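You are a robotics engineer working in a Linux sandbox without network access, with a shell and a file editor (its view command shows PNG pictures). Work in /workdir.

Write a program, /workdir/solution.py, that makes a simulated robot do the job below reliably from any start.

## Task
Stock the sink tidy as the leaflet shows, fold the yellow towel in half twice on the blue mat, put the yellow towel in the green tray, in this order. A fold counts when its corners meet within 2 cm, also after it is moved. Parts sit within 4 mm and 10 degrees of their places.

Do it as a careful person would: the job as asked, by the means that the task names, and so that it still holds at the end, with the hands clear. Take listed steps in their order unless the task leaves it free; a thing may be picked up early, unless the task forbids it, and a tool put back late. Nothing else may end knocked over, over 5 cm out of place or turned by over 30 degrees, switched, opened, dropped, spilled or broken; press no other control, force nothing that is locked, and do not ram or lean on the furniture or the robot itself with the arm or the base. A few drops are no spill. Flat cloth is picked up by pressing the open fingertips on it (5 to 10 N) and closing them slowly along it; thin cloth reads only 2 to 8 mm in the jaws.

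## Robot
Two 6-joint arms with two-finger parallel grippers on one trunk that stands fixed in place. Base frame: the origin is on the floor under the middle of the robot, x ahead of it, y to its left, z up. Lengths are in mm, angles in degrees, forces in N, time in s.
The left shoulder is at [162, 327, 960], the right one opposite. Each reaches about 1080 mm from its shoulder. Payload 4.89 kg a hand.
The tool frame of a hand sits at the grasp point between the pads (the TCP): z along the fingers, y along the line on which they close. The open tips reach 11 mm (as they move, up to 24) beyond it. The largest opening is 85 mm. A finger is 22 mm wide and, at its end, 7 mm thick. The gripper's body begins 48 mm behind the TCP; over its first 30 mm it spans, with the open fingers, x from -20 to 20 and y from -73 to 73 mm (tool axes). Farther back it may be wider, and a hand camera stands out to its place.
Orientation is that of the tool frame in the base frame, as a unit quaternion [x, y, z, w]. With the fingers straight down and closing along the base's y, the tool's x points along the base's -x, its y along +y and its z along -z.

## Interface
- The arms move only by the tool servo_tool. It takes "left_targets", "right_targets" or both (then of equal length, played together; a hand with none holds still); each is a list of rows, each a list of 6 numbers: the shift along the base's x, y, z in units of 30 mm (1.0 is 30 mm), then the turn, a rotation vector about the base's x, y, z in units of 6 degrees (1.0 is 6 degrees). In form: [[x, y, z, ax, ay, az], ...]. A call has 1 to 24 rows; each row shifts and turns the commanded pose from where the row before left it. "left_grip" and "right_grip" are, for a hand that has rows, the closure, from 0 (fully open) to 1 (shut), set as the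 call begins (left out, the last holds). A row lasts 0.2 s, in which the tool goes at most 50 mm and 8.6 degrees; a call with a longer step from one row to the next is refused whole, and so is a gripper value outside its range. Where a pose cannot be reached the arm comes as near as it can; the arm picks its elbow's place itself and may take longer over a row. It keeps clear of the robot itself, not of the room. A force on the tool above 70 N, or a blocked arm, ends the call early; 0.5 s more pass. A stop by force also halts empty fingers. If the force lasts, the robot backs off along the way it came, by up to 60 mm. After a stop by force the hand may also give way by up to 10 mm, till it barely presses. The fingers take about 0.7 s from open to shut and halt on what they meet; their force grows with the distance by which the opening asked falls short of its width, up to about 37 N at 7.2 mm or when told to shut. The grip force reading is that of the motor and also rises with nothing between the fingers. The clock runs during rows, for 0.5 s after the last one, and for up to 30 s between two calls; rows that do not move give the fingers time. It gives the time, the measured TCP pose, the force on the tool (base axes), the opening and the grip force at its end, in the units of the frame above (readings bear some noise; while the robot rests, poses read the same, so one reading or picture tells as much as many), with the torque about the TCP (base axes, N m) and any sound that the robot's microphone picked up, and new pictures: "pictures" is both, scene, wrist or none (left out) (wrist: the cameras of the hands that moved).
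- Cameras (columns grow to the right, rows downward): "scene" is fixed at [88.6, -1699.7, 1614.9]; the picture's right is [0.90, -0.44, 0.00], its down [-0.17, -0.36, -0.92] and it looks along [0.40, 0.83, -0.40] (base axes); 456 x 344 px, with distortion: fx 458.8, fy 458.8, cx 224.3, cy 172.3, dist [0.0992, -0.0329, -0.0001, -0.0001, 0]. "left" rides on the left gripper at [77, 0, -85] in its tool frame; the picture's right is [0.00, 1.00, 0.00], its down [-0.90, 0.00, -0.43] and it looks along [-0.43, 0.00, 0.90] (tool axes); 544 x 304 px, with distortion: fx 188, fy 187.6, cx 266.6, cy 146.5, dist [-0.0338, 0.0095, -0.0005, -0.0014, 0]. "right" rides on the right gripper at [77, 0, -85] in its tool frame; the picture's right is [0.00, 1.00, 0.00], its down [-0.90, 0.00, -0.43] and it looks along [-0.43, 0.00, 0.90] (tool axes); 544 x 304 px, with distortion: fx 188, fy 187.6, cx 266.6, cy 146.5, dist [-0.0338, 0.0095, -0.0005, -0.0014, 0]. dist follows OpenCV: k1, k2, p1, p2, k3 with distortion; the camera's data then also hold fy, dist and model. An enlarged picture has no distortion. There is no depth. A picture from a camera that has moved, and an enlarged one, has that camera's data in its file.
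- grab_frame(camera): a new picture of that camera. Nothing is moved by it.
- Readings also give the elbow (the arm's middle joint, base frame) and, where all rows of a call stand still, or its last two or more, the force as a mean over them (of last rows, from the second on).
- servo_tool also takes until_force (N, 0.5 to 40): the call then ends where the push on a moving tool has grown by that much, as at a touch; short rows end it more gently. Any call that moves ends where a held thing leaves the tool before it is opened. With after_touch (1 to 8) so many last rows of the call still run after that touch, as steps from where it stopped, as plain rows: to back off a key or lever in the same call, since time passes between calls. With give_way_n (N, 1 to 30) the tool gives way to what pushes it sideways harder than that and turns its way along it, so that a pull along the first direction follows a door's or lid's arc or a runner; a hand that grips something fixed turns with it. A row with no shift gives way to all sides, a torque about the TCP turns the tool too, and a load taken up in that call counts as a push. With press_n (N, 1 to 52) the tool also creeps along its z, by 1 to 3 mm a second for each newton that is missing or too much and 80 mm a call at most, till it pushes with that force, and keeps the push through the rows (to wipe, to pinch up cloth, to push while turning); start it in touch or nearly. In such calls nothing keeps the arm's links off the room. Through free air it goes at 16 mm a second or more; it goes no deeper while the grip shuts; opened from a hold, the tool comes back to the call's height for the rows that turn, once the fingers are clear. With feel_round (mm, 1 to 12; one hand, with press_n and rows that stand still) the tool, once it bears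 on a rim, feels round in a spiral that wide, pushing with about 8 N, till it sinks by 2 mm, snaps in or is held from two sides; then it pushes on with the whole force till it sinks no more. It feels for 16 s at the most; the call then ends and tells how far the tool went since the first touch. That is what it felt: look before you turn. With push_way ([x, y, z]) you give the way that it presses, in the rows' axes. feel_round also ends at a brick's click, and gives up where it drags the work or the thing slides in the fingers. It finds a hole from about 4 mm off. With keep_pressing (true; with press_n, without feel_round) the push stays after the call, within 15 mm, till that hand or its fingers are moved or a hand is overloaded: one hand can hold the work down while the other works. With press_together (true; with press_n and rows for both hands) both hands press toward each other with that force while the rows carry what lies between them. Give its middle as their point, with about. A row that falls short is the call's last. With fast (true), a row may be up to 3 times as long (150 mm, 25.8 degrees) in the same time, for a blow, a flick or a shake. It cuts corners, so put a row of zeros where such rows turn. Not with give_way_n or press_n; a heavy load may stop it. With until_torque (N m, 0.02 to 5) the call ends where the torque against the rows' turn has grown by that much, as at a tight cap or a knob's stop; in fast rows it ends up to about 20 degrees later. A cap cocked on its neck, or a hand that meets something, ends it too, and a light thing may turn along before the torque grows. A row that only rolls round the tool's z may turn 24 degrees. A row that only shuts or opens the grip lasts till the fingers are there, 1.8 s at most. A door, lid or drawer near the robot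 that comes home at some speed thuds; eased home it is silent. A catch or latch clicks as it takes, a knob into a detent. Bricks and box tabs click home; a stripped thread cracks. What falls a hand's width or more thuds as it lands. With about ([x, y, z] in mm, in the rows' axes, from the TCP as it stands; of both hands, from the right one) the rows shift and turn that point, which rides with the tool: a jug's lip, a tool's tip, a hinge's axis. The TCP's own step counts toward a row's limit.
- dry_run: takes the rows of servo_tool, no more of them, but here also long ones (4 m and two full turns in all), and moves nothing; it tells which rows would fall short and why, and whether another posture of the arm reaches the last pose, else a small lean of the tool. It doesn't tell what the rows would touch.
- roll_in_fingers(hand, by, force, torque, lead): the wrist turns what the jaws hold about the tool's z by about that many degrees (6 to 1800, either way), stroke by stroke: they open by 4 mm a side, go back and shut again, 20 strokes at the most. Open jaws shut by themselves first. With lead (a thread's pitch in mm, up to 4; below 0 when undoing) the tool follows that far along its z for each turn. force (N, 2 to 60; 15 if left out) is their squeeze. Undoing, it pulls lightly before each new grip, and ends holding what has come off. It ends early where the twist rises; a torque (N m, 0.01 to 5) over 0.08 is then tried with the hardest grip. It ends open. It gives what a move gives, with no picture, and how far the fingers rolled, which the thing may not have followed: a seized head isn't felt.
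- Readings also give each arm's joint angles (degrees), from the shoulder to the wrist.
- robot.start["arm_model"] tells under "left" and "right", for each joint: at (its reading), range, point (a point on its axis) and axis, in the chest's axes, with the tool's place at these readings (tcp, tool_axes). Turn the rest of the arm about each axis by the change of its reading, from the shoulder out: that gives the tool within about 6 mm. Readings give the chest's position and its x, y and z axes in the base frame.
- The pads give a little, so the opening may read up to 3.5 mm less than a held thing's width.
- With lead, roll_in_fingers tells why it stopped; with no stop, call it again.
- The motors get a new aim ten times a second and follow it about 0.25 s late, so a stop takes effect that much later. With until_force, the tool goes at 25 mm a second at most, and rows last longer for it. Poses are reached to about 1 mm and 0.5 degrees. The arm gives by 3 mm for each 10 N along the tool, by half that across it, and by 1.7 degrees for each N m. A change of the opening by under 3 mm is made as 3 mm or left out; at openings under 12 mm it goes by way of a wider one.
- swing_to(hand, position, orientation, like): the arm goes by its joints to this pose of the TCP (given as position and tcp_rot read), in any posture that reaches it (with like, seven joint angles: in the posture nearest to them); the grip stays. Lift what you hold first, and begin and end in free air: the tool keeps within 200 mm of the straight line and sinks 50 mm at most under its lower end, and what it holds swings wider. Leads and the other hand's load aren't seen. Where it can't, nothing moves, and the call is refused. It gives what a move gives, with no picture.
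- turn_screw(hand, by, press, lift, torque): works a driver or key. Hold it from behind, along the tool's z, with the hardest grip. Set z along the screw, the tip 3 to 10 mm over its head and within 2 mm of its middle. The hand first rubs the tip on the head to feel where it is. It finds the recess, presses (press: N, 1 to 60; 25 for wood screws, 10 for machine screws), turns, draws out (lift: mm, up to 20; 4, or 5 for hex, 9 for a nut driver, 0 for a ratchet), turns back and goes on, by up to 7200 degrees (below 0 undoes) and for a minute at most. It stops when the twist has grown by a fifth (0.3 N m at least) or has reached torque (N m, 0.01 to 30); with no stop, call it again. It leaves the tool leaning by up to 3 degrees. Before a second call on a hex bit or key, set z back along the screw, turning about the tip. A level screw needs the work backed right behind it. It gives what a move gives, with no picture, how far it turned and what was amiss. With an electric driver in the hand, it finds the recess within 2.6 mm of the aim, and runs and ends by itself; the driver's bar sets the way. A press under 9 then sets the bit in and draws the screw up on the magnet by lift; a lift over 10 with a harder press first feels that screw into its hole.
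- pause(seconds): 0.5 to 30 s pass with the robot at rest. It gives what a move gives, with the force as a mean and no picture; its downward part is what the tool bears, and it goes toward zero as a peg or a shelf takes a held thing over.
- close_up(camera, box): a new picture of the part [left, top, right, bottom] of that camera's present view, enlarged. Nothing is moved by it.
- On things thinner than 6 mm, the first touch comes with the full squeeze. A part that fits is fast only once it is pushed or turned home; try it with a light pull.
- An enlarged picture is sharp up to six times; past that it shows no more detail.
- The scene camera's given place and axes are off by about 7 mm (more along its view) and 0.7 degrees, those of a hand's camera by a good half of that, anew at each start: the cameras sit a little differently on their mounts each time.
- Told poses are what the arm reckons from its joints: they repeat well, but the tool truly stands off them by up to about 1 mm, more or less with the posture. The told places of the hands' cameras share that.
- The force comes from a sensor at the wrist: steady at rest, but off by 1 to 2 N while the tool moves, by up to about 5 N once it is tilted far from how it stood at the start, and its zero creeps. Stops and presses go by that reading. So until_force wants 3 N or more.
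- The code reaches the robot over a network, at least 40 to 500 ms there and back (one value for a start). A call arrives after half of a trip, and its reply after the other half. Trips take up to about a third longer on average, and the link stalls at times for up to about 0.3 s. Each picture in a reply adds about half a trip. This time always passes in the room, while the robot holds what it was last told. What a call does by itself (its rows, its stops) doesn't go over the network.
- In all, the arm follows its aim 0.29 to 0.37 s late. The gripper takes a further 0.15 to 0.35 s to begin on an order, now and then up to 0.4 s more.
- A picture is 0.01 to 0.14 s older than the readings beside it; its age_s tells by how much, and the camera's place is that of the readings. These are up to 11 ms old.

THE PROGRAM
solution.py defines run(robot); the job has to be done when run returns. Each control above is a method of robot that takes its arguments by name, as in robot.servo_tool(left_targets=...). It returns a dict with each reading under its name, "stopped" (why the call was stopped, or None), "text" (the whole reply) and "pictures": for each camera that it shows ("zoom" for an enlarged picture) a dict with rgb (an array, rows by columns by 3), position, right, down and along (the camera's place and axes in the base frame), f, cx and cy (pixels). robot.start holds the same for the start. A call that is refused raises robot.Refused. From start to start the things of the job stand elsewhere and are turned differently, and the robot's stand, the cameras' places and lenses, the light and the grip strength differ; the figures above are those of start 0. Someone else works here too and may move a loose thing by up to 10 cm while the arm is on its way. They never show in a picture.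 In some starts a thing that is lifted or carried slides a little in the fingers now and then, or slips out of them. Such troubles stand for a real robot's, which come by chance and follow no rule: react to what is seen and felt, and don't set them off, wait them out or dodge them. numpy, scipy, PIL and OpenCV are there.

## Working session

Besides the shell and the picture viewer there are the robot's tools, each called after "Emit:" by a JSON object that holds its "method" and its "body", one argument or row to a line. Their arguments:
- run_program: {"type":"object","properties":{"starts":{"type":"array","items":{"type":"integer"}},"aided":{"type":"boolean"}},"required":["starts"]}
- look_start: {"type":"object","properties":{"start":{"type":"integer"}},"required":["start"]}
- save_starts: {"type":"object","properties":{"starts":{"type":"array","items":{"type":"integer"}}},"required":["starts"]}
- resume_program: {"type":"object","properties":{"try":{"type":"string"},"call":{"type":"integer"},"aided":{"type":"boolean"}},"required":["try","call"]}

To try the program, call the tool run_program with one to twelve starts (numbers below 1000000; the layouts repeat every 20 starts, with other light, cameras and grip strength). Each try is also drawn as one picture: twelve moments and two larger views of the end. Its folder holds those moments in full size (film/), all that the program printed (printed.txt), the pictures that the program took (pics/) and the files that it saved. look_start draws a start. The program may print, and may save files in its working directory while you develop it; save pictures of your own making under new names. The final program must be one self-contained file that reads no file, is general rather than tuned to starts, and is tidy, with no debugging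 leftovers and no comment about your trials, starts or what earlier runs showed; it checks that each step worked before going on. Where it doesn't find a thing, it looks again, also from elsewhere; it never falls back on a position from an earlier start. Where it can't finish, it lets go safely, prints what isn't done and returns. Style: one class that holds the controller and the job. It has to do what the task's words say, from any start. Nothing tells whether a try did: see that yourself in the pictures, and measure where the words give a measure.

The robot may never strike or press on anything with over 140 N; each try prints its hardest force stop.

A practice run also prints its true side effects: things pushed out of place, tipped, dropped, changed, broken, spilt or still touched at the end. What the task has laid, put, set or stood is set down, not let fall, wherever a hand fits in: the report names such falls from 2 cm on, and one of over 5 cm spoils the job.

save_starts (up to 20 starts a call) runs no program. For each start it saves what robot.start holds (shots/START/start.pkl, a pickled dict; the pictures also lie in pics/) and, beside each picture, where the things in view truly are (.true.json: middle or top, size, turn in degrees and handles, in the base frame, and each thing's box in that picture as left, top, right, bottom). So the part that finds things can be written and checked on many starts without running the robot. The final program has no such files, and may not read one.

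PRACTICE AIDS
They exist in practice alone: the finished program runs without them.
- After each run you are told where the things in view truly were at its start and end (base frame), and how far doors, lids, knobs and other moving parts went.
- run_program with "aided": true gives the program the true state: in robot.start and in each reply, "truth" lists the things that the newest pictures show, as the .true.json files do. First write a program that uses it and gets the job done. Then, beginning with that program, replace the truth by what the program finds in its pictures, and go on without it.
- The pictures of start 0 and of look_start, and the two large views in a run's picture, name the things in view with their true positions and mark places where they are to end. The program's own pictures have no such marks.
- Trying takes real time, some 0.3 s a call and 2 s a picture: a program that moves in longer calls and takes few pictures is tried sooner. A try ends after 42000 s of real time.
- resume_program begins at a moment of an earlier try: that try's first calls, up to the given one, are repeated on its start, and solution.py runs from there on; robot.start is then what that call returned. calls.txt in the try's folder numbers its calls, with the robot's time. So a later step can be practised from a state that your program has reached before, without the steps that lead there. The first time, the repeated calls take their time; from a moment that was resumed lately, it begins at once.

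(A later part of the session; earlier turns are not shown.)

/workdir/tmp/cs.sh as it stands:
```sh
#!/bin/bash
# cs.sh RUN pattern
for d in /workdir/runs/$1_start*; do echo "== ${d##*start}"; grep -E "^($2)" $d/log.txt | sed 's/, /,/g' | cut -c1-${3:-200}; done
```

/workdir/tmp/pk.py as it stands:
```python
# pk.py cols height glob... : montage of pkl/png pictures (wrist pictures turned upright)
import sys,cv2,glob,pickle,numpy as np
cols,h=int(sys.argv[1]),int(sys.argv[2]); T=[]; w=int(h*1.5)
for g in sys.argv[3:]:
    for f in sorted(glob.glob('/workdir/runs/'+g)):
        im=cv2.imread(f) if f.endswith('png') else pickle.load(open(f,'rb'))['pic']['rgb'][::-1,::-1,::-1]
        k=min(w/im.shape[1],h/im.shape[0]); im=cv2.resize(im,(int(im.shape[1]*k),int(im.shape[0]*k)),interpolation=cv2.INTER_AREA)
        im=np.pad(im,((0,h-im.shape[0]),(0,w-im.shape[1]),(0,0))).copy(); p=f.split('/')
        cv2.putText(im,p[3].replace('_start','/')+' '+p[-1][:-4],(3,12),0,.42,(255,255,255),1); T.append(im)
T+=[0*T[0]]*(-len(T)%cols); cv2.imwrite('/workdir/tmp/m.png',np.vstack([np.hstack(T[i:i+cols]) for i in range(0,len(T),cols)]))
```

Emit:
{"method": "run_program", "body": {
  "starts": [260,261,262,263,265,266,267,271,273,275,276,278],
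  "aided": true
}}

```text
start 260: the program ran to its end; ended at 130 s after 74 calls; force stops 0; side effects: kit towel is still touched; picture: runs/060_start260/film.png
truly, at the start (base frame, mm): white sink tidy middle [868.0, 110.0, 762.0], turned -85.0 degrees; small dish soap bottle middle [986.0, 213.0, 808.0], turned -85.0 degrees; wooden palm brush middle [908.0, 206.0, 775.0], turned 95.0 degrees; black sink stopper middle [835.0, 200.0, 760.0], turned 95.0 degrees; blue scouring block middle [773.0, 194.0, 765.0], turned -85.0 degrees; pink soap bar middle [718.0, 189.0, 764.0], turned -85.0 degrees; yellow towel middle [837.0, -178.0, 760.0], its own corners [[784.0, -105.0, 743.0], [948.0, -95.0, 742.0], [913.0, -183.0, 767.0], [741.0, -262.0, 741.0]], 25% lying open; linen tray top [834.0, -457.0, 744.0], turned -68.0 degrees; small brown tray middle [862.0, 160.0, 746.0], turned -85.0 degrees
truly, at the end (base frame, mm): white sink tidy middle [868.0, 110.0, 762.0], turned -85.0 degrees; small dish soap bottle middle [986.0, 213.0, 808.0], turned -85.0 degrees; wooden palm brush middle [908.0, 206.0, 775.0], turned 95.0 degrees; black sink stopper middle [835.0, 200.0, 760.0], turned 95.0 degrees; blue scouring block middle [773.0, 194.0, 765.0], turned -85.0 degrees; pink soap bar middle [718.0, 189.0, 764.0], turned -85.0 degrees; yellow towel middle [780.0, -133.0, 751.0], its own corners [[671.0, 14.0, 741.0], [668.0, -278.0, 746.0], [743.0, -282.0, 795.0], [746.0, -3.0, 811.0]], 51% lying open; blue mat top [860.0, -165.0, 740.0], turned -90.0 degrees; linen tray top [834.0, -457.0, 744.0], turned -68.0 degrees; small brown tray middle [862.0, 160.0, 746.0], turned -85.0 degrees; green tray middle [834.0, -457.0, 754.0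], turned -68.0 degrees; sink tidy leaflet middle [1151.0, 69.0, 873.0], turned -89.0 degrees; brown pizza box left lid wing middle [958.0, 98.0, 471.0], turned to 0.0 degrees (shut 90.0, open 0.0)
truly, parts that move: brown pizza box left lid wing turns from 90 (shut) to 0 (open) degrees: 0 at the start, 0 to 0 on the way, 0 at the end; brown pizza box lid turns from 90 (shut) to 0 (open) degrees: 0 at the start, 0 to 0 on the way, 0 at the end; brown pizza box right lid wing turns from 90 (shut) to 0 (open) degrees: 0 at the start, 0 to 0 on the way, 0 at the end; brown pizza box lid flap turns from 90 (shut) to 0 (open) degrees: 0 at the start, 0 to 0 on the way, 0 at the end
{'turn': -45, 'margin': 18, 'side': 1, 'nest': 6, 'depth': 20, 'short': 4}
FAIL Trouble("the towel's lower half did not lie flat")

start 261: the program ran to its end; ended at 251 s after 139 calls; force stops 0; side effects: none; picture: runs/060_start261/film.png
truly, at the start (base frame, mm): white sink tidy middle [856.0, 110.0, 762.0], turned -91.0 degrees; small dish soap bottle middle [985.0, 199.0, 808.0], turned -91.0 degrees; wooden palm brush middle [907.0, 201.0, 775.0], turned 89.0 degrees; black sink stopper middle [833.0, 202.0, 760.0], turned 89.0 degrees; blue scouring block middle [771.0, 203.0, 765.0], turned -91.0 degrees; pink soap bar middle [716.0, 204.0, 764.0], turned -91.0 degrees; yellow towel middle [837.0, -178.0, 760.0], its own corners [[784.0, -105.0, 743.0], [948.0, -95.0, 742.0], [913.0, -183.0, 767.0], [741.0, -262.0, 741.0]], 25% lying open; linen tray top [805.0, -458.0, 744.0], turned -75.0 degrees; small brown tray middle [856.0, 160.0, 746.0], turned -91.0 degrees
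truly, at the end (base frame, mm): white sink tidy middle [856.0, 110.0, 762.0], turned -91.0 degrees; small dish soap bottle middle [985.0, 199.0, 808.0], turned -91.0 degrees; wooden palm brush middle [907.0, 201.0, 775.0], turned 89.0 degrees; black sink stopper middle [833.0, 202.0, 760.0], turned 89.0 degrees; blue scouring block middle [771.0, 203.0, 765.0], turned -91.0 degrees; pink soap bar middle [716.0, 204.0, 764.0], turned -91.0 degrees; yellow towel middle [719.0, -124.0, 744.0], its own corners [[584.0, -20.0, 739.0], [700.0, -291.0, 750.0], [751.0, -266.0, 750.0], [639.0, -65.0, 764.0]], 45% lying open; blue mat top [860.0, -165.0, 740.0], turned -90.0 degrees; linen tray top [805.0, -458.0, 744.0], turned -75.0 degrees; small brown tray middle [856.0, 160.0, 746.0], turned -91.0 degrees; sink tidy leaflet middle [1144.0, 77.0, 873.0], turned -91.0 degrees; brown pizza box left lid wing middle [958.0, 98.0, 471.0], turned to 0.0 degrees (shut 90.0, open 0.0)
truly, parts that move: brown pizza box left lid wing turns from 90 (shut) to 0 (open) degrees: 0 at the start, 0 to 0 on the way, 0 at the end; brown pizza box lid turns from 90 (shut) to 0 (open) degrees: 0 at the start, 0 to 0 on the way, 0 at the end; brown pizza box right lid wing turns from 90 (shut) to 0 (open) degrees: 0 at the start, 0 to 0 on the way, 0 at the end; brown pizza box lid flap turns from 90 (shut) to 0 (open) degrees: 0 at the start, 0 to 0 on the way, 0 at the end
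{'turn': -45, 'margin': 18, 'side': 1, 'nest': 6, 'depth': 20, 'short': 4}
FAIL Trouble("the towel could not be slid to the table's edge")

start 262: the program ran to its end; ended at 293 s after 152 calls; force stops 0; side effects: none; picture: runs/060_start262/film.png
truly, at the start (base frame, mm): white sink tidy middle [844.0, 131.0, 762.0], turned -101.0 degrees; small dish soap bottle middle [986.0, 198.0, 808.0], turned -101.0 degrees; wooden palm brush middle [910.0, 212.0, 775.0], turned 79.0 degrees; black sink stopper middle [837.0, 226.0, 760.0], turned 79.0 degrees; blue scouring block middle [776.0, 238.0, 765.0], turned -101.0 degrees; pink soap bar middle [722.0, 248.0, 764.0], turned -101.0 degrees; yellow towel middle [837.0, -177.0, 760.0], its own corners [[784.0, -105.0, 743.0], [948.0, -94.0, 742.0], [913.0, -183.0, 767.0], [742.0, -261.0, 741.0]], 25% lying open; linen tray top [798.0, -419.0, 744.0], turned -96.0 degrees; small brown tray middle [853.0, 180.0, 746.0], turned -101.0 degrees; green tray middle [798.0, -419.0, 754.0], turned -96.0 degrees
truly, at the end (base frame, mm): white sink tidy middle [844.0, 131.0, 762.0], turned -101.0 degrees; small dish soap bottle middle [986.0, 198.0, 808.0], turned -101.0 degrees; wooden palm brush middle [910.0, 212.0, 775.0], turned 79.0 degrees; black sink stopper middle [837.0, 226.0, 760.0], turned 79.0 degrees; blue scouring block middle [776.0, 238.0, 765.0], turned -101.0 degrees; pink soap bar middle [722.0, 248.0, 764.0], turned -101.0 degrees; yellow towel middle [797.0, -432.0, 753.0], its own corners [[836.0, -530.0, 768.0], [814.0, -531.0, 754.0], [848.0, -532.0, 761.0], [841.0, -529.0, 765.0]], 25% lying open; blue mat top [860.0, -165.0, 740.0], turned -90.0 degrees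; linen tray top [802.0, -432.0, 744.0], turned -92.0 degrees; green tray middle [802.0, -432.0, 754.0], turned -92.0 degrees
{'turn': -45, 'margin': 18, 'side': 1, 'nest': 6, 'depth': 20, 'short': 4}

start 263: the program ran to its end; ended at 124 s after 73 calls; force stops 0; side effects: kit towel is still touched; picture: runs/060_start263/film.png
truly, at the start (base frame, mm): white sink tidy middle [442.0, -69.0, 762.0], turned 0.0 degrees; small dish soap bottle middle [350.0, 58.0, 808.0], turned 0.0 degrees; wooden palm brush middle [350.0, -20.0, 775.0], turned 180.0 degrees; black sink stopper middle [350.0, -94.0, 760.0], turned 180.0 degrees; blue scouring block middle [350.0, -156.0, 765.0], turned 0.0 degrees; pink soap bar middle [350.0, -211.0, 764.0], turned 0.0 degrees; yellow towel middle [728.0, -13.0, 760.0], its own corners [[655.0, -66.0, 743.0], [645.0, 98.0, 742.0], [733.0, 63.0, 767.0], [812.0, -109.0, 741.0]], 25% lying open; blue mat top [715.0, 10.0, 740.0], turned 0.0 degrees; linen tray top [1021.0, 18.0, 744.0], turned 26.0 degrees; sink tidy leaflet middle [452.0, 335.0, 873.0], turned 8.0 degrees; pizza box leaflet middle [920.0, 368.0, 873.0], turned 0.0 degrees
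truly, at the end (base frame, mm): white sink tidy middle [442.0, -69.0, 762.0], turned 0.0 degrees; small dish soap bottle middle [350.0, 58.0, 808.0], turned 0.0 degrees; black sink stopper middle [350.0, -94.0, 760.0], turned 180.0 degrees; blue scouring block middle [350.0, -156.0, 765.0], turned 0.0 degrees; pink soap bar middle [350.0, -211.0, 764.0], turned 0.0 degrees; yellow towel middle [663.0, -64.0, 751.0], its own corners [[515.0, -175.0, 741.0], [808.0, -175.0, 751.0], [813.0, -99.0, 796.0], [534.0, -99.0, 812.0]], 52% lying open; blue mat top [715.0, 10.0, 740.0], turned 0.0 degrees; linen tray top [1021.0, 18.0, 744.0], turned 26.0 degrees; small brown tray middle [392.0, -70.0, 746.0], turned 0.0 degrees; green tray middle [1021.0, 18.0, 754.0], turned 26.0 degrees; sink tidy leaflet middle [452.0, 335.0, 873.0], turned 8.0 degrees
{'turn': -45, 'margin': 18, 'side': 1, 'nest': 6, 'depth': 20, 'short': 4}
FAIL Trouble("the towel's lower half did not lie flat")

start 265: the program ran to its end; ended at 124 s after 73 calls; force stops 0; side effects: kit towel is still touched; picture: runs/060_start265/film.png
truly, at the start (base frame, mm): white sink tidy middle [838.0, 19.0, 762.0], turned -87.0 degrees; small dish soap bottle middle [960.0, 118.0, 808.0], turned -87.0 degrees; wooden palm brush middle [882.0, 114.0, 775.0], turned 93.0 degrees; black sink stopper middle [809.0, 110.0, 760.0], turned 93.0 degrees; blue scouring block middle [747.0, 107.0, 765.0], turned -87.0 degrees; pink soap bar middle [692.0, 104.0, 764.0], turned -87.0 degrees; yellow towel middle [837.0, -278.0, 760.0], its own corners [[784.0, -205.0, 743.0], [948.0, -195.0, 742.0], [913.0, -283.0, 767.0], [741.0, -362.0, 741.0]], 25% lying open; linen tray top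 [819.0, -537.0, 744.0], turned -114.0 degrees; green tray middle [819.0, -537.0, 754.0], turned -114.0 degrees
truly, at the end (base frame, mm): white sink tidy middle [838.0, 19.0, 762.0], turned -87.0 degrees; small dish soap bottle middle [960.0, 118.0, 808.0], turned -87.0 degrees; wooden palm brush middle [882.0, 114.0, 775.0], turned 93.0 degrees; black sink stopper middle [809.0, 110.0, 760.0], turned 93.0 degrees; blue scouring block middle [747.0, 107.0, 765.0], turned -87.0 degrees; pink soap bar middle [692.0, 104.0, 764.0], turned -87.0 degrees; yellow towel middle [786.0, -201.0, 751.0], its own corners [[676.0, -48.0, 741.0], [673.0, -341.0, 742.0], [750.0, -353.0, 795.0], [751.0, -70.0, 816.0]], 51% lying open; blue mat top [860.0, -265.0, 740.0], turned -90.0 degrees; linen tray top [819.0, -537.0, 744.0], turned -114.0 degrees; small brown tray middle [835.0, 69.0, 746.0], turned -87.0 degrees; green tray middle [819.0, -537.0, 754.0], turned -114.0 degrees; brown pizza box left lid wing middle [958.0, -2.0, 471.0], turned to 0.0 degrees (shut 90.0, open 0.0); sink tidy leaflet middle [1189.0, 5.0, 873.0], turned -93.0 degrees
truly, parts that move: brown pizza box left lid wing turns from 90 (shut) to 0 (open) degrees: 0 at the start, 0 to 0 on the way, 0 at the end; brown pizza box lid turns from 90 (shut) to 0 (open) degrees: 0 at the start, 0 to 0 on the way, 0 at the end; brown pizza box right lid wing turns from 90 (shut) to 0 (open) degrees: 0 at the start, 0 to 0 on the way, 0 at the end; brown pizza box lid flap turns from 90 (shut) to 0 (open) degrees: 0 at the start, 0 to 0 on the way, 0 at the end
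{'turn': -45, 'margin': 18, 'side': 1, 'nest': 6, 'depth': 20, 'short': 4}
FAIL Trouble("the towel's lower half did not lie flat")

start 266: the program ran to its end; ended at 163 s after 94 calls; force stops 0; side effects: none; picture: runs/060_start266/film.png
truly, at the start (base frame, mm): white sink tidy middle [424.0, 12.0, 762.0], turned 9.0 degrees; small dish soap bottle middle [313.0, 123.0, 808.0], turned 9.0 degrees; wooden palm brush middle [325.0, 46.0, 775.0], turned -171.0 degrees; black sink stopper middle [337.0, -27.0, 760.0], turned -171.0 degrees; blue scouring block middle [347.0, -88.0, 765.0], turned 9.0 degrees; pink soap bar middle [355.0, -142.0, 764.0], turned 9.0 degrees; yellow towel middle [728.0, -13.0, 760.0], its own corners [[655.0, -66.0, 743.0], [645.0, 98.0, 742.0], [733.0, 63.0, 767.0], [812.0, -109.0, 741.0]], 25% lying open; blue mat top [715.0, 10.0, 740.0], turned 0.0 degrees; linen tray top [966.0, -46.0, 744.0], turned -3.0 degrees; sink tidy leaflet middle [457.0, 329.0, 873.0], turned -5.0 degrees; pizza box leaflet middle [920.0, 368.0, 873.0], turned 0.0 degrees; small brown tray middle [375.0, 3.0, 746.0], turned 9.0 degrees
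truly, at the end (base frame, mm): white sink tidy middle [424.0, 12.0, 762.0], turned 9.0 degrees; small dish soap bottle middle [313.0, 123.0, 808.0], turned 9.0 degrees; wooden palm brush middle [325.0, 46.0, 775.0], turned -171.0 degrees; black sink stopper middle [337.0, -27.0, 760.0], turned -171.0 degrees; blue scouring block middle [347.0, -88.0, 765.0], turned 9.0 degrees; pink soap bar middle [355.0, -142.0, 764.0], turned 9.0 degrees; yellow towel middle [660.0, -175.0, 742.0], its own corners [[587.0, -262.0, 665.0], [824.0, -162.0, 751.0], [807.0, -117.0, 745.0], [602.0, -295.0, 702.0]], 38% lying open; blue mat top [715.0, 10.0, 740.0], turned 0.0 degrees; linen tray top [966.0, -46.0, 744.0], turned -3.0 degrees; sink tidy leaflet middle [457.0, 329.0, 873.0], turned -5.0 degrees; small brown tray middle [375.0, 3.0, 746.0], turned 9.0 degrees; green tray middle [966.0, -46.0, 754.0], turned -3.0 degrees
{'turn': -45, 'margin': 18, 'side': 1, 'nest': 6, 'depth': 20, 'short': 4}
FAIL Trouble("the towel's corner was not gripped")

start 267: the program ran to its end; ended at 135 s after 78 calls; force stops 0; side effects: kit towel is still touched; picture: runs/060_start267/film.png
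truly, at the start (base frame, mm): white sink tidy middle [795.0, 109.0, 762.0], turned -93.0 degrees; small dish soap bottle middle [927.0, 195.0, 808.0], turned -93.0 degrees; wooden palm brush middle [849.0, 199.0, 775.0], turned 87.0 degrees; black sink stopper middle [775.0, 203.0, 760.0], turned 87.0 degrees; blue scouring block middle [713.0, 206.0, 765.0], turned -93.0 degrees; pink soap bar middle [658.0, 209.0, 764.0], turned -93.0 degrees; yellow towel middle [837.0, -177.0, 760.0], its own corners [[784.0, -105.0, 743.0], [948.0, -94.0, 742.0], [913.0, -183.0, 767.0], [742.0, -261.0, 741.0]], 25% lying open; linen tray top [922.0, -434.0, 744.0], turned -69.0 degrees; green tray middle [922.0, -434.0, 754.0], turned -69.0 degrees
truly, at the end (base frame, mm): white sink tidy middle [772.0, 109.0, 762.0], turned -95.0 degrees; small dish soap bottle middle [906.0, 189.0, 808.0], turned -95.0 degrees; wooden palm brush middle [829.0, 196.0, 775.0], turned 85.0 degrees; black sink stopper middle [755.0, 203.0, 760.0], turned 85.0 degrees; blue scouring block middle [693.0, 209.0, 765.0], turned -95.0 degrees; pink soap bar middle [638.0, 213.0, 764.0], turned -95.0 degrees; yellow towel middle [779.0, -99.0, 751.0], its own corners [[670.0, 47.0, 741.0], [673.0, -245.0, 751.0], [748.0, -254.0, 795.0], [751.0, 16.0, 788.0]], 51% lying open; blue mat top [860.0, -165.0, 740.0], turned -90.0 degrees; linen tray top [922.0, -434.0, 744.0], turned -69.0 degrees; small brown tray middle [775.0, 159.0, 746.0], turned -95.0 degrees; green tray middle [922.0, -434.0, 754.0], turned -69.0 degrees; sink tidy leaflet middle [1164.0, 90.0, 873.0], turned -80.0 degrees
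{'turn': -45, 'margin': 18, 'side': 1, 'nest': 6, 'depth': 20, 'short': 4}
FAIL Trouble("the towel's lower half did not lie flat")

start 271: the program ran to its end; ended at 142 s after 75 calls; force stops 0; side effects: kit towel is still touched; picture: runs/060_start271/film.png
truly, at the start (base frame, mm): white sink tidy middle [829.0, 105.0, 762.0], turned -84.0 degrees; small dish soap bottle middle [946.0, 209.0, 808.0], turned -84.0 degrees; wooden palm brush middle [869.0, 201.0, 775.0], turned 96.0 degrees; black sink stopper middle [795.0, 194.0, 760.0], turned 96.0 degrees; blue scouring block middle [733.0, 188.0, 765.0], turned -84.0 degrees; pink soap bar middle [678.0, 182.0, 764.0], turned -84.0 degrees; yellow towel middle [837.0, -178.0, 760.0], its own corners [[784.0, -105.0, 743.0], [948.0, -95.0, 742.0], [913.0, -183.0, 767.0], [741.0, -262.0, 741.0]], 25% lying open; linen tray top [792.0, -416.0, 744.0], turned -105.0 degrees; small brown tray middle [823.0, 154.0, 746.0], turned -84.0 degrees
truly, at the end (base frame, mm): white sink tidy middle [829.0, 105.0, 762.0], turned -84.0 degrees; small dish soap bottle middle [946.0, 209.0, 808.0], turned -84.0 degrees; wooden palm brush middle [868.0, 201.0, 775.0], turned 96.0 degrees; black sink stopper middle [795.0, 194.0, 760.0], turned 96.0 degrees; blue scouring block middle [733.0, 188.0, 765.0], turned -84.0 degrees; pink soap bar middle [678.0, 182.0, 764.0], turned -84.0 degrees; yellow towel middle [781.0, -99.0, 754.0], its own corners [[677.0, 45.0, 755.0], [684.0, -243.0, 752.0], [750.0, -262.0, 796.0], [767.0, 17.0, 797.0]], 48% lying open; blue mat top [860.0, -165.0, 740.0], turned -90.0 degrees; linen tray top [792.0, -416.0, 744.0], turned -105.0 degrees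; small brown tray middle [823.0, 155.0, 746.0], turned -84.0 degrees; green tray middle [792.0, -416.0, 754.0], turned -105.0 degrees; sink tidy leaflet middle [1156.0, 101.0, 873.0], turned -90.0 degrees
{'turn': -45, 'margin': 18, 'side': 1, 'nest': 6, 'depth': 20, 'short': 4}
FAIL Trouble("the towel's lower half did not lie flat")

start 273: the program ran to its end; ended at 131 s after 79 calls; force stops 0; side effects: kit towel is still touched; picture: runs/060_start273/film.png
truly, at the start (base frame, mm): white sink tidy middle [800.0, 115.0, 762.0], turned -92.0 degrees; small dish soap bottle middle [931.0, 202.0, 808.0], turned -92.0 degrees; wooden palm brush middle [853.0, 205.0, 775.0], turned 88.0 degrees; black sink stopper middle [779.0, 208.0, 760.0], turned 88.0 degrees; blue scouring block middle [717.0, 210.0, 765.0], turned -92.0 degrees; pink soap bar middle [662.0, 212.0, 764.0], turned -92.0 degrees; yellow towel middle [837.0, -178.0, 760.0], its own corners [[784.0, -105.0, 743.0], [948.0, -95.0, 742.0], [913.0, -183.0, 767.0], [741.0, -262.0, 741.0]], 25% lying open; linen tray top [801.0, -421.0, 744.0], turned -111.0 degrees; small brown tray middle [801.0, 165.0, 746.0], turned -92.0 degrees; green tray middle [801.0, -421.0, 754.0], turned -111.0 degrees
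truly, at the end (base frame, mm): white sink tidy middle [800.0, 115.0, 762.0], turned -92.0 degrees; small dish soap bottle middle [931.0, 202.0, 808.0], turned -92.0 degrees; wooden palm brush middle [853.0, 205.0, 775.0], turned 88.0 degrees; black sink stopper middle [779.0, 208.0, 760.0], turned 88.0 degrees; blue scouring block middle [717.0, 210.0, 765.0], turned -92.0 degrees; pink soap bar middle [662.0, 212.0, 764.0], turned -92.0 degrees; yellow towel middle [783.0, -106.0, 754.0], its own corners [[680.0, -65.0, 743.0], [672.0, -247.0, 746.0], [750.0, -247.0, 796.0], [753.0, 17.0, 807.0]], 44% lying open; blue mat top [860.0, -165.0, 740.0], turned -90.0 degrees; linen tray top [801.0, -421.0, 744.0], turned -111.0 degrees; small brown tray middle [801.0, 165.0, 746.0], turned -92.0 degrees; green tray middle [801.0, -421.0, 754.0], turned -111.0 degrees; sink tidy leaflet middle [1151.0, 74.0, 873.0], turned -92.0 degrees; brown pizza box left lid wing middle [958.0, 98.0, 471.0], turned to 0.0 degrees (shut 90.0, open 0.0)
truly, parts that move: brown pizza box left lid wing turns from 90 (shut) to 0 (open) degrees: 0 at the start, 0 to 0 on the way, 0 at the end; brown pizza box lid turns from 90 (shut) to 0 (open) degrees: 0 at the start, 0 to 0 on the way, 0 at the end; brown pizza box right lid wing turns from 90 (shut) to 0 (open) degrees: 0 at the start, 0 to 0 on the way, 0 at the end; brown pizza box lid flap turns from 90 (shut) to 0 (open) degrees: 0 at the start, 0 to 0 on the way, 0 at the end
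{'turn': -45, 'margin': 18, 'side': 1, 'nest': 6, 'depth': 20, 'short': 4}
FAIL Trouble("the towel's lower half did not lie flat")

start 275: the program ran to its end; ended at 29 s after 21 calls; force stops 0; side effects: linen tray is still touched; kit towel is still touched; picture: runs/060_start275/film.png
truly, at the start (base frame, mm): white sink tidy middle [804.0, 208.0, 762.0], turned -97.0 degrees; small dish soap bottle middle [941.0, 284.0, 808.0], turned -97.0 degrees; wooden palm brush middle [864.0, 294.0, 775.0], turned 83.0 degrees; black sink stopper middle [790.0, 303.0, 760.0], turned 83.0 degrees; blue scouring block middle [729.0, 310.0, 765.0], turned -97.0 degrees; pink soap bar middle [674.0, 317.0, 764.0], turned -97.0 degrees; yellow towel middle [837.0, -77.0, 760.0], its own corners [[784.0, -5.0, 743.0], [948.0, 5.0, 742.0], [917.0, -87.0, 762.0], [742.0, -161.0, 741.0]], 25% lying open; linen tray top [882.0, -304.0, 744.0], turned -114.0 degrees; small brown tray middle [809.0, 258.0, 746.0], turned -97.0 degrees
truly, at the end (base frame, mm): white sink tidy middle [804.0, 208.0, 762.0], turned -97.0 degrees; small dish soap bottle middle [941.0, 284.0, 808.0], turned -97.0 degrees; wooden palm brush middle [864.0, 294.0, 775.0], turned 83.0 degrees; black sink stopper middle [790.0, 303.0, 760.0], turned 83.0 degrees; blue scouring block middle [729.0, 310.0, 765.0], turned -97.0 degrees; pink soap bar middle [674.0, 317.0, 764.0], turned -97.0 degrees; yellow towel middle [837.0, -77.0, 760.0], its own corners [[784.0, -5.0, 743.0], [948.0, 5.0, 742.0], [916.0, -86.0, 762.0], [741.0, -161.0, 741.0]], 25% lying open; blue mat top [860.0, -65.0, 740.0], turned -90.0 degrees; linen tray top [882.0, -304.0, 744.0], turned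 -114.0 degrees; green tray middle [882.0, -304.0, 754.0], turned -114.0 degrees; pizza box leaflet middle [1219.0, -270.0, 873.0], turned -90.0 degrees
{'turn': -45, 'margin': 18, 'side': 1, 'nest': 6, 'depth': 20, 'short': 4}
FAIL Trouble('a move ended early: fell short')

start 276: the program ran to its end; ended at 80 s after 43 calls; force stops 0; side effects: kit towel on the floor; picture: runs/060_start276/film.png
truly, at the start (base frame, mm): white sink tidy middle [842.0, 25.0, 762.0], turned -79.0 degrees; small dish soap bottle middle [950.0, 138.0, 808.0], turned -79.0 degrees; wooden palm brush middle [873.0, 124.0, 775.0], turned 101.0 degrees; black sink stopper middle [801.0, 110.0, 760.0], turned 101.0 degrees; blue scouring block middle [740.0, 99.0, 765.0], turned -79.0 degrees; pink soap bar middle [686.0, 89.0, 764.0], turned -79.0 degrees; yellow towel middle [837.0, -277.0, 760.0], its own corners [[784.0, -205.0, 743.0], [948.0, -194.0, 742.0], [913.0, -283.0, 767.0], [742.0, -361.0, 741.0]], 25% lying open; blue mat top [860.0, -265.0, 740.0], turned -90.0 degrees; linen tray top [815.0, -530.0, 744.0], turned -87.0 degrees
truly, at the end (base frame, mm): white sink tidy middle [842.0, 25.0, 762.0], turned -79.0 degrees; small dish soap bottle middle [950.0, 138.0, 808.0], turned -79.0 degrees; wooden palm brush middle [873.0, 124.0, 775.0], turned 101.0 degrees; black sink stopper middle [801.0, 110.0, 760.0], turned 101.0 degrees; blue scouring block middle [740.0, 99.0, 765.0], turned -79.0 degrees; pink soap bar middle [686.0, 89.0, 764.0], turned -79.0 degrees; yellow towel middle [720.0, -197.0, 11.0], its own corners [[609.0, -34.0, 1.0], [613.0, -281.0, 2.0], [779.0, -371.0, 1.0], [808.0, -91.0, 19.0]], 42% lying open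; blue mat top [860.0, -265.0, 740.0], turned -90.0 degrees; linen tray top [815.0, -530.0, 744.0], turned -87.0 degrees; green tray middle [815.0, -530.0, 754.0], turned -87.0 degrees; small brown tray middle [832.0, 74.0, 746.0], turned -79.0 degrees
truly, parts that move: brown pizza box left lid wing turns from 90 (shut) to 0 (open) degrees: 0 at the start, 0 to 0 on the way, 0 at the end; brown pizza box lid turns from 90 (shut) to 0 (open) degrees: 0 at the start, 0 to 0 on the way, 0 at the end; brown pizza box right lid wing turns from 90 (shut) to 0 (open) degrees: 0 at the start, 0 to 0 on the way, 0 at the end
{'turn': -45, 'margin': 18, 'side': 1, 'nest': 6, 'depth': 20, 'short': 4}
FAIL Trouble('the towel is not where it was')

start 278: the program ran to its end; ended at 246 s after 142 calls; force stops 0; side effects: none; picture: runs/060_start278/film.png
truly, at the start (base frame, mm): white sink tidy middle [431.0, -6.0, 762.0], turned 3.0 degrees; small dish soap bottle middle [332.0, 116.0, 808.0], turned 3.0 degrees; wooden palm brush middle [336.0, 38.0, 775.0], turned -177.0 degrees; black sink stopper middle [340.0, -36.0, 760.0], turned -177.0 degrees; blue scouring block middle [343.0, -97.0, 765.0], turned 3.0 degrees; pink soap bar middle [346.0, -152.0, 764.0], turned 3.0 degrees; yellow towel middle [728.0, -13.0, 760.0], its own corners [[655.0, -66.0, 743.0], [645.0, 98.0, 742.0], [733.0, 63.0, 767.0], [812.0, -109.0, 741.0]], 25% lying open; blue mat top [715.0, 10.0, 740.0], turned 0.0 degrees; linen tray top [1025.0, 1.0, 744.0], turned -13.0 degrees; sink tidy leaflet middle [453.0, 357.0, 873.0], turned -3.0 degrees; small brown tray middle [381.0, -9.0, 746.0], turned 3.0 degrees; pizza box leaflet middle [920.0, 368.0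, 873.0], turned 0.0 degrees
truly, at the end (base frame, mm): white sink tidy middle [431.0, -6.0, 762.0], turned 3.0 degrees; small dish soap bottle middle [332.0, 116.0, 808.0], turned 3.0 degrees; wooden palm brush middle [336.0, 38.0, 775.0], turned -177.0 degrees; black sink stopper middle [340.0, -36.0, 760.0], turned -177.0 degrees; blue scouring block middle [343.0, -97.0, 765.0], turned 3.0 degrees; pink soap bar middle [346.0, -152.0, 764.0], turned 3.0 degrees; yellow towel middle [1048.0, -1.0, 751.0], its own corners [[1014.0, -87.0, 760.0], [1075.0, -112.0, 755.0], [1081.0, -105.0, 757.0], [1029.0, -69.0, 758.0]], 22% lying open; blue mat top [715.0, 10.0, 740.0], turned 0.0 degrees; linen tray top [1025.0, 1.0, 744.0], turned -13.0 degrees; green tray middle [1025.0, 1.0, 754.0], turned -13.0 degrees; sink tidy leaflet middle [453.0, 357.0, 873.0], turned -3.0 degrees; pizza box leaflet middle [920.0, 368.0, 873.0], turned 0.0 degrees
{'turn': -45, 'margin': 18, 'side': 1, 'nest': 6, 'depth': 20, 'short': 4}
```

```bash
cd /workdir; tmp/cs.sh 060 'SHEET find_quad|SHOT|TAUT|END fold_once|FAIL|BRINK' 170
```

```text
== 260
BRINK [624.0,-133.0] [614.2,-133.0] -0.5 0.5
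TAUT 284 [-1.6,1.3] [(0,[5,-1,3]),(1,[7,0,2])]
SHEET find_quad [[90,146,2],[80,-145,5],[276,-109,0],[221,174,13]] 0.62 d12,d03 199 134 spread 349 t 64.9 call 39
END fold_once l ([57,151],2) [(0,[3,-1,0])]
END fold_once r ([56,-140],22) [(1,[-1,-2,5])]
END fold_once l ([56,151],3) [(0,[3,-1,0])]
END fold_once r ([54,-140],23) [(1,[0,-2,5])]
END fold_once l ([52,149],2) [(0,[3,-2,0])]
END fold_once r ([55,-142],25) [(1,[1,-2,5])]
FAIL Trouble("the towel's lower half did not lie flat") Traceback (most recent call last):
== 261
BRINK [622.1,-110.9] [622.6,-110.9] -0.2 0.25
TAUT 274 [-1.4,2.7] [(0,[10,-1,-2]),(1,[10,-1,0])]
SHEET find_quad [[86,146,13],[67,-143,7],[276,-121,0],[184,132,13]] 0.54 d12,d03 210 99 spread 328 t 72.7 call 40
END fold_once l ([52,139],2) [(0,[1,1,0])]
END fold_once r ([62,-152],2) [(1,[4,-3,10])]
SHEET find_quad [[47,139,0],[59,-155,9],[115,-150,9],[82,78,24]] 0.47 d12,d03 56 74 spread 297 t 187.7 call 106
SHEET find_quad [[-14,107,0],[70,-175,8],[124,-157,9],[35,56,23]] 0.45 d12,d03 57 74 spread 298 t 202.7 call 113
SHEET find_quad [[-27,98,0],[73,-178,9],[126,-156,9],[25,51,23]] 0.45 d12,d03 57 74 spread 296 t 216.0 call 120
SHEET find_quad [[-29,97,0],[74,-178,9],[127,-156,9],[23,50,23]] 0.45 d12,d03 57 74 spread 297 t 228.9 call 127
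SHEET find_quad [[-38,91,-1],[77,-179,9],[129,-155,9],[17,47,23]] 0.45 d12,d03 57 74 spread 297 t 241.7 call 134
FAIL Trouble("the towel could not be slid to the table's edge") Traceback (most recent call last):
== 262
BRINK [624.0,-109.0] [616.9,-109.0] -0.2 0.48
TAUT 279 [-1.9,2.2] [(0,[8,0,0]),(1,[10,0,4])]
SHEET find_quad [[92,150,2],[88,-141,0],[264,-110,0],[219,175,12]] 0.6 d12,d03 179 130 spread 342 t 76.2 call 44
END fold_once l ([59,150],3) [(0,[1,0,0])]
END fold_once r ([58,-140],23) [(1,[2,-3,7])]
END fold_once l ([52,149],2) [(0,[1,-1,0])]
END fold_once r ([54,-142],3) [(1,[3,-3,7])]
SHEET find_quad [[54,148,0],[55,-145,5],[60,-150,16],[54,135,2]] 0.51 d12,d03 13 13 spread 298 t 145.7 call 81
SHEET find_quad [[-47,73,-8],[72,-194,5],[79,-196,18],[-42,61,-4]] 0.51 d12,d03 15 14 spread 298 t 160.6 call 88
SHEET find_quad [[-52,69,-16],[75,-194,5],[81,-196,16],[-47,57,-11]] 0.52 d12,d03 13 14 spread 298 t 173.0 call 95
SHEET find_quad [[-52,69,-17],[75,-193,5],[81,-196,15],[-48,57,-11]] 0.52 d12,d03 12 14 spread 298 t 184.8 call 102
SHOT scoop [[-44,54,35],[75,-193,6],[81,-196,15],[-46,51,35]] [('l',0,[11,0,-32]),('l',3,[14,-1,-30])] 2.6 [-23,36,16] t 199.0 call 108
SHEET find_quad [[72,-187,9],[77,-195,0],[79,-200,2],[71,-189,8]] 0.27 d12,d03 6 2 spread 16 t 243.2 call 130
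SHEET find_quad [[73,-209,9],[83,-212,0],[87,-214,2],[74,-211,8]] 0.27 d12,d03 5 2 spread 16 t 258.3 call 137
SHOT scoop [[73,-209,9],[82,-212,0],[87,-215,2],[74,-211,8]] [] 5.3 [-19,-132,16] t 270.8 call 142
SHEET find_quad [[221,-420,27],[199,-421,13],[233,-422,20],[226,-419,24]] 0.25 d12,d03 35 6 spread 35 t 292.8 call 152
== 263
BRINK [664.0,-228.0] [664.0,-229.4] 89.9 0.41
TAUT 280 [1.9,-1.8] [(1,[-5,0,2]),(0,[9,0,-3])]
SHEET find_quad [[128,141,1],[73,-141,8],[229,-113,0],[198,168,15]] 0.56 d12,d03 159 76 spread 334 t 62.5 call 39
END fold_once l ([58,147],24) [(0,[0,2,0])]
END fold_once r ([53,-145],3) [(1,[4,1,11])]
END fold_once l ([59,148],24) [(0,[0,1,0])]
END fold_once r ([55,-145],3) [(1,[3,1,10])]
END fold_once l ([54,148],24) [(0,[0,1,0])]
END fold_once r ([51,-145],3) [(1,[4,1,10])]
FAIL Trouble("the towel's lower half did not lie flat") Traceback (most recent call last):
== 265
BRINK [622.0,-205.9] [620.2,-205.9] -0.2 0.34
TAUT 270 [-1.9,2.8] [(0,[7,0,2]),(1,[-3,-18,3])]
SHEET find_quad [[101,143,2],[79,-132,2],[261,-102,0],[194,170,18]] 0.57 d12,d03 184 98 spread 323 t 63.6 call 39
END fold_once l ([55,156],2) [(0,[1,2,0])]
END fold_once r ([50,-136],27) [(1,[4,1,1])]
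END fold_once l ([54,157],2) [(0,[2,2,0])]
END fold_once r ([51,-135],31) [(1,[3,1,1])]
END fold_once l ([54,156],2) [(0,[1,2,0])]
END fold_once r ([50,-136],26) [(1,[3,1,1])]
FAIL Trouble("the towel's lower half did not lie flat") Traceback (most recent call last):
== 266
BRINK [671.0,-228.0] [671.0,-232.8] 90.1 0.41
TAUT 279 [2.6,-2.7] [(1,[-7,0,3]),(0,[10,0,-5])]
SHEET find_quad [[103,148,2],[79,-142,0],[253,-109,0],[173,141,0]] 0.56 d12,d03 177 70 spread 298 t 63.0 call 39
END fold_once l ([58,178],12) [(0,[7,4,13])]
END fold_once r ([32,-109],4) [(1,[5,2,10])]
SHEET find_quad [[55,181,0],[38,-108,9],[83,-123,4],[90,140,15]] 0.47 d12,d03 48 56 spread 305 t 110.9 call 66
SHEET find_quad [[16,164,0],[43,-127,9],[91,-134,4],[56,125,14]] 0.41 d12,d03 49 58 spread 307 t 124.7 call 73
SHEET find_quad [[-46,124,-6],[58,-148,10],[105,-143,4],[2,98,14]] 0.41 d12,d03 48 58 spread 307 t 137.0 call 80
SHEET find_quad [[-33,86,-73],[71,-152,10],[116,-136,4],[-62,73,-33]] 0.38 d12,d03 48 51 spread 278 t 148.8 call 87
SHOT scoop [[-29,84,-76],[71,-153,10],[116,-136,4],[-62,69,-39]] [] 0.0 [-29,54,17] t 162.7 call 93
FAIL Trouble("the towel's corner was not gripped") Traceback (most recent call last):
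== 267
BRINK [624.0,-106.0] [617.2,-106.0] -0.2 0.31
TAUT 283 [-1.7,2.4] [(0,[4,0,3]),(1,[8,0,2])]
SHEET find_quad [[88,143,1],[71,-144,3],[265,-104,0],[208,162,22]] 0.57 d12,d03 198 123 spread 335 t 68.4 call 40
END fold_once l ([57,154],29) [(0,[0,-1,0])]
END fold_once r ([59,-137],25) [(1,[3,-2,9])]
END fold_once l ([53,156],24) [(0,[0,-1,0])]
END fold_once r ([52,-136],22) [(1,[4,-2,10])]
END fold_once l ([52,155],23) [(0,[0,-2,0])]
END fold_once r ([52,-138],23) [(1,[4,-1,10])]
FAIL Trouble("the towel's lower half did not lie flat") Traceback (most recent call last):
== 271
BRINK [624.0,-118.0] [619.1,-118.0] -0.2 0.45
TAUT 283 [-2.2,1.6] [(0,[3,0,2]),(1,[8,-1,5])]
SHEET find_quad [[64,138,1],[73,-145,7],[261,-94,0],[188,172,10]] 0.55 d12,d03 195 129 spread 337 t 72.7 call 40
END fold_once l ([57,164],18) [(0,[-1,-1,13])]
END fold_once r ([63,-124],26) [(1,[2,-2,11])]
END fold_once l ([58,164],17) [(0,[0,0,14])]
END fold_once r ([63,-123],28) [(1,[2,-2,11])]
END fold_once l ([57,164],18) [(0,[0,-1,14])]
END fold_once r ([64,-124],28) [(1,[1,-1,11])]
FAIL Trouble("the towel's lower half did not lie flat") Traceback (most recent call last):
== 273
BRINK [620.0,-104.0] [619.4,-104.0] -0.0 0.39
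TAUT 280 [-1.9,2.4] [(0,[10,0,-1]),(1,[5,0,-3])]
SHEET find_quad [[79,155,0],[79,-134,0],[254,-89,0],[208,134,2]] 0.52 d12,d03 181 131 spread 300 t 67.6 call 41
END fold_once l False []
END fold_once r ([48,-140],3) [(1,[3,-3,4])]
END fold_once l False []
END fold_once r ([49,-141],3) [(1,[3,-2,4])]
END fold_once l False []
END fold_once r ([49,-141],3) [(1,[4,-2,5])]
FAIL Trouble("the towel's lower half did not lie flat") Traceback (most recent call last):
== 275
BRINK [620.0,-1.0] [616.8,-1.0] -0.0 0.57
FAIL Trouble('a move ended early: fell short') ution.py",line 9,in run
== 276
BRINK [520.7,-185.1] [496.2,-179.0] -10.1 0.0
TAUT 288 [-1.8,0.6] [(0,[7,0,1]),(1,[3,0,2])]
FAIL Trouble('the towel is not where it was') ion.py",line 9,in run
== 278
BRINK [660.0,-228.0] [660.0,-229.9] 90.1 0.46
TAUT 278 [1.5,-1.4] [(1,[-7,0,1]),(0,[9,0,-8])]
SHEET find_quad [[128,140,1],[77,-141,2],[240,-106,0],[188,175,13]] 0.55 d12,d03 167 70 spread 335 t 58.5 call 39
END fold_once l ([56,149],3) [(0,[3,2,0])]
END fold_once r ([52,-144],4) [(1,[2,0,9])]
SHEET find_quad [[59,151,0],[53,-144,8],[56,-151,13],[55,135,1]] 0.5 d12,d03 9 17 spread 302 t 105.5 call 67
SHEET find_quad [[42,144,0],[55,-152,9],[58,-159,13],[41,128,2]] 0.39 d12,d03 9 16 spread 304 t 118.6 call 74
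SHEET find_quad [[-52,94,-7],[77,-171,9],[83,-176,13],[-46,81,-2]] 0.42 d12,d03 9 15 spread 303 t 130.9 call 81
SHOT scoop [[-41,76,39],[77,-171,9],[83,-176,13],[-39,72,37]] [('r',0,[-1,-1,-38]),('r',3,[-1,0,-33])] 2.4 [-27,49,16] t 144.8 call 87
SHEET find_quad [[57,-94,15],[46,-141,6],[49,-148,7],[72,-101,15]] 0.23 d12,d03 8 17 spread 55 t 193.1 call 113
SHEET find_quad [[-40,-78,16],[-50,-124,-16],[-51,-131,-12],[-26,-87,16]] 0.21 d12,d03 8 17 spread 61 t 206.1 call 120
SHEET find_quad [[-47,-75,13],[-49,-122,-27],[-54,-129,-21],[-34,-85,15]] 0.21 d12,d03 10 17 spread 64 t 216.5 call 127
SHOT scoop [[-38,-67,24],[-19,-107,20],[-16,-117,24],[-25,-78,20]] [('r',1,[5,-1,-7]),('r',2,[-5,0,-11]),('r',3,[33,5,1])] 4.0 [-11,-108,17] t 227.0 call 132
SHEET find_quad [[143,-354,19],[117,-415,14],[124,-421,16],[161,-369,17]] 0.22 d12,d03 9 24 spread 69 t 246.0 call 142
```

```bash
cd /workdir; fs=""; for s in 260 261 262 263 265 266 267 271 273 278; do f=$(ls runs/060_start$s/*find_quad*.pkl | head -1); fs="$fs ${f#runs/}"; done; python3 tmp/tv.py 4 200 170,0 $fs; cp tmp/m.png tmp/m1.png; python3 tmp/pk.py 5 210 '060*/*hang.png'; cp tmp/m.png tmp/m2.png; ls runs/060_start260 | head -40
```

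```text
001_calibratel.pkl
002_surveyl.pkl
003_calibrater.pkl
004_surveyr.pkl
005_surveyl.pkl
006_surveyr.pkl
007_calibratel.pkl
008_spread_outl.pkl
009_spread_outl.pkl
010_straddlel.pkl
011_take_firstr.pkl
012_taut.png
013_find_quadr.pkl
014_take_edgel.pkl
015_take_edger.pkl
016_fold_once_hang.png
017_fold_oncel.pkl
018_fold_oncer.pkl
019_fold_once_hang.png
020_fold_oncel.pkl
021_fold_oncer.pkl
022_fold_once_hang.png
023_fold_oncel.pkl
024_fold_oncer.pkl
025_fail.png
calls.txt
film
film.png
log.txt
pics
printed.txt
solution.py
```

View /workdir/tmp/m1.png

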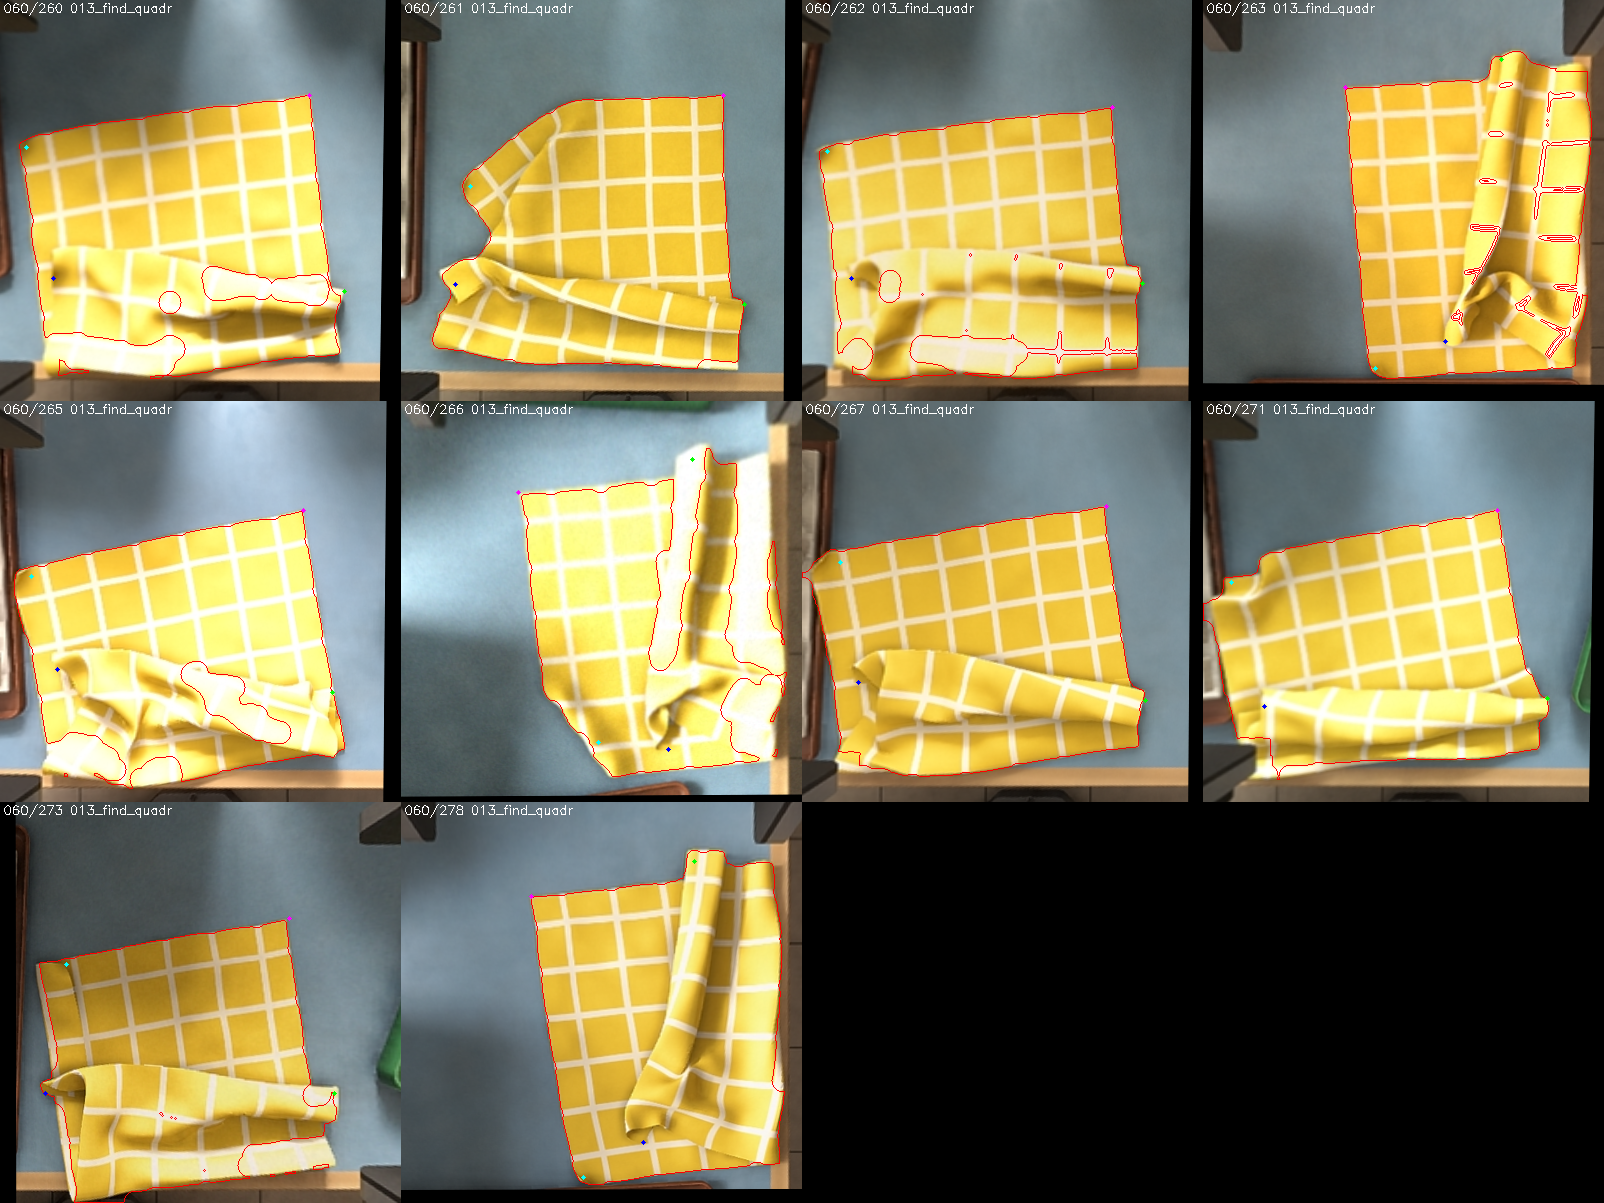

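```bash
cd /workdir; python3 tmp/tv.py 5 130 60,-110 '060_start26[057]/018*' '060_start271/018*' '060_start262/018*'; cp tmp/m.png tmp/m1.png;  python3 tmp/tv.py 5 130 60,110 '060_start26[367]/017*' '060_start27[13]/017*'; python3 -c "
import cv2,numpy as np
cv2.imwrite('tmp/m1.png',np.vstack([cv2.imread('tmp/m1.png'),cv2.imread('tmp/m.png')]))"; fs=""; for s in 262 278 261; do fs="$fs $(ls runs/060_start$s/*find_quad*.pkl | tail -n +2 | head -7| sed 's/runs.//')"; done; python3 tmp/tv.py 5 170 110,-20 $fs
```

```text
(no output)
```

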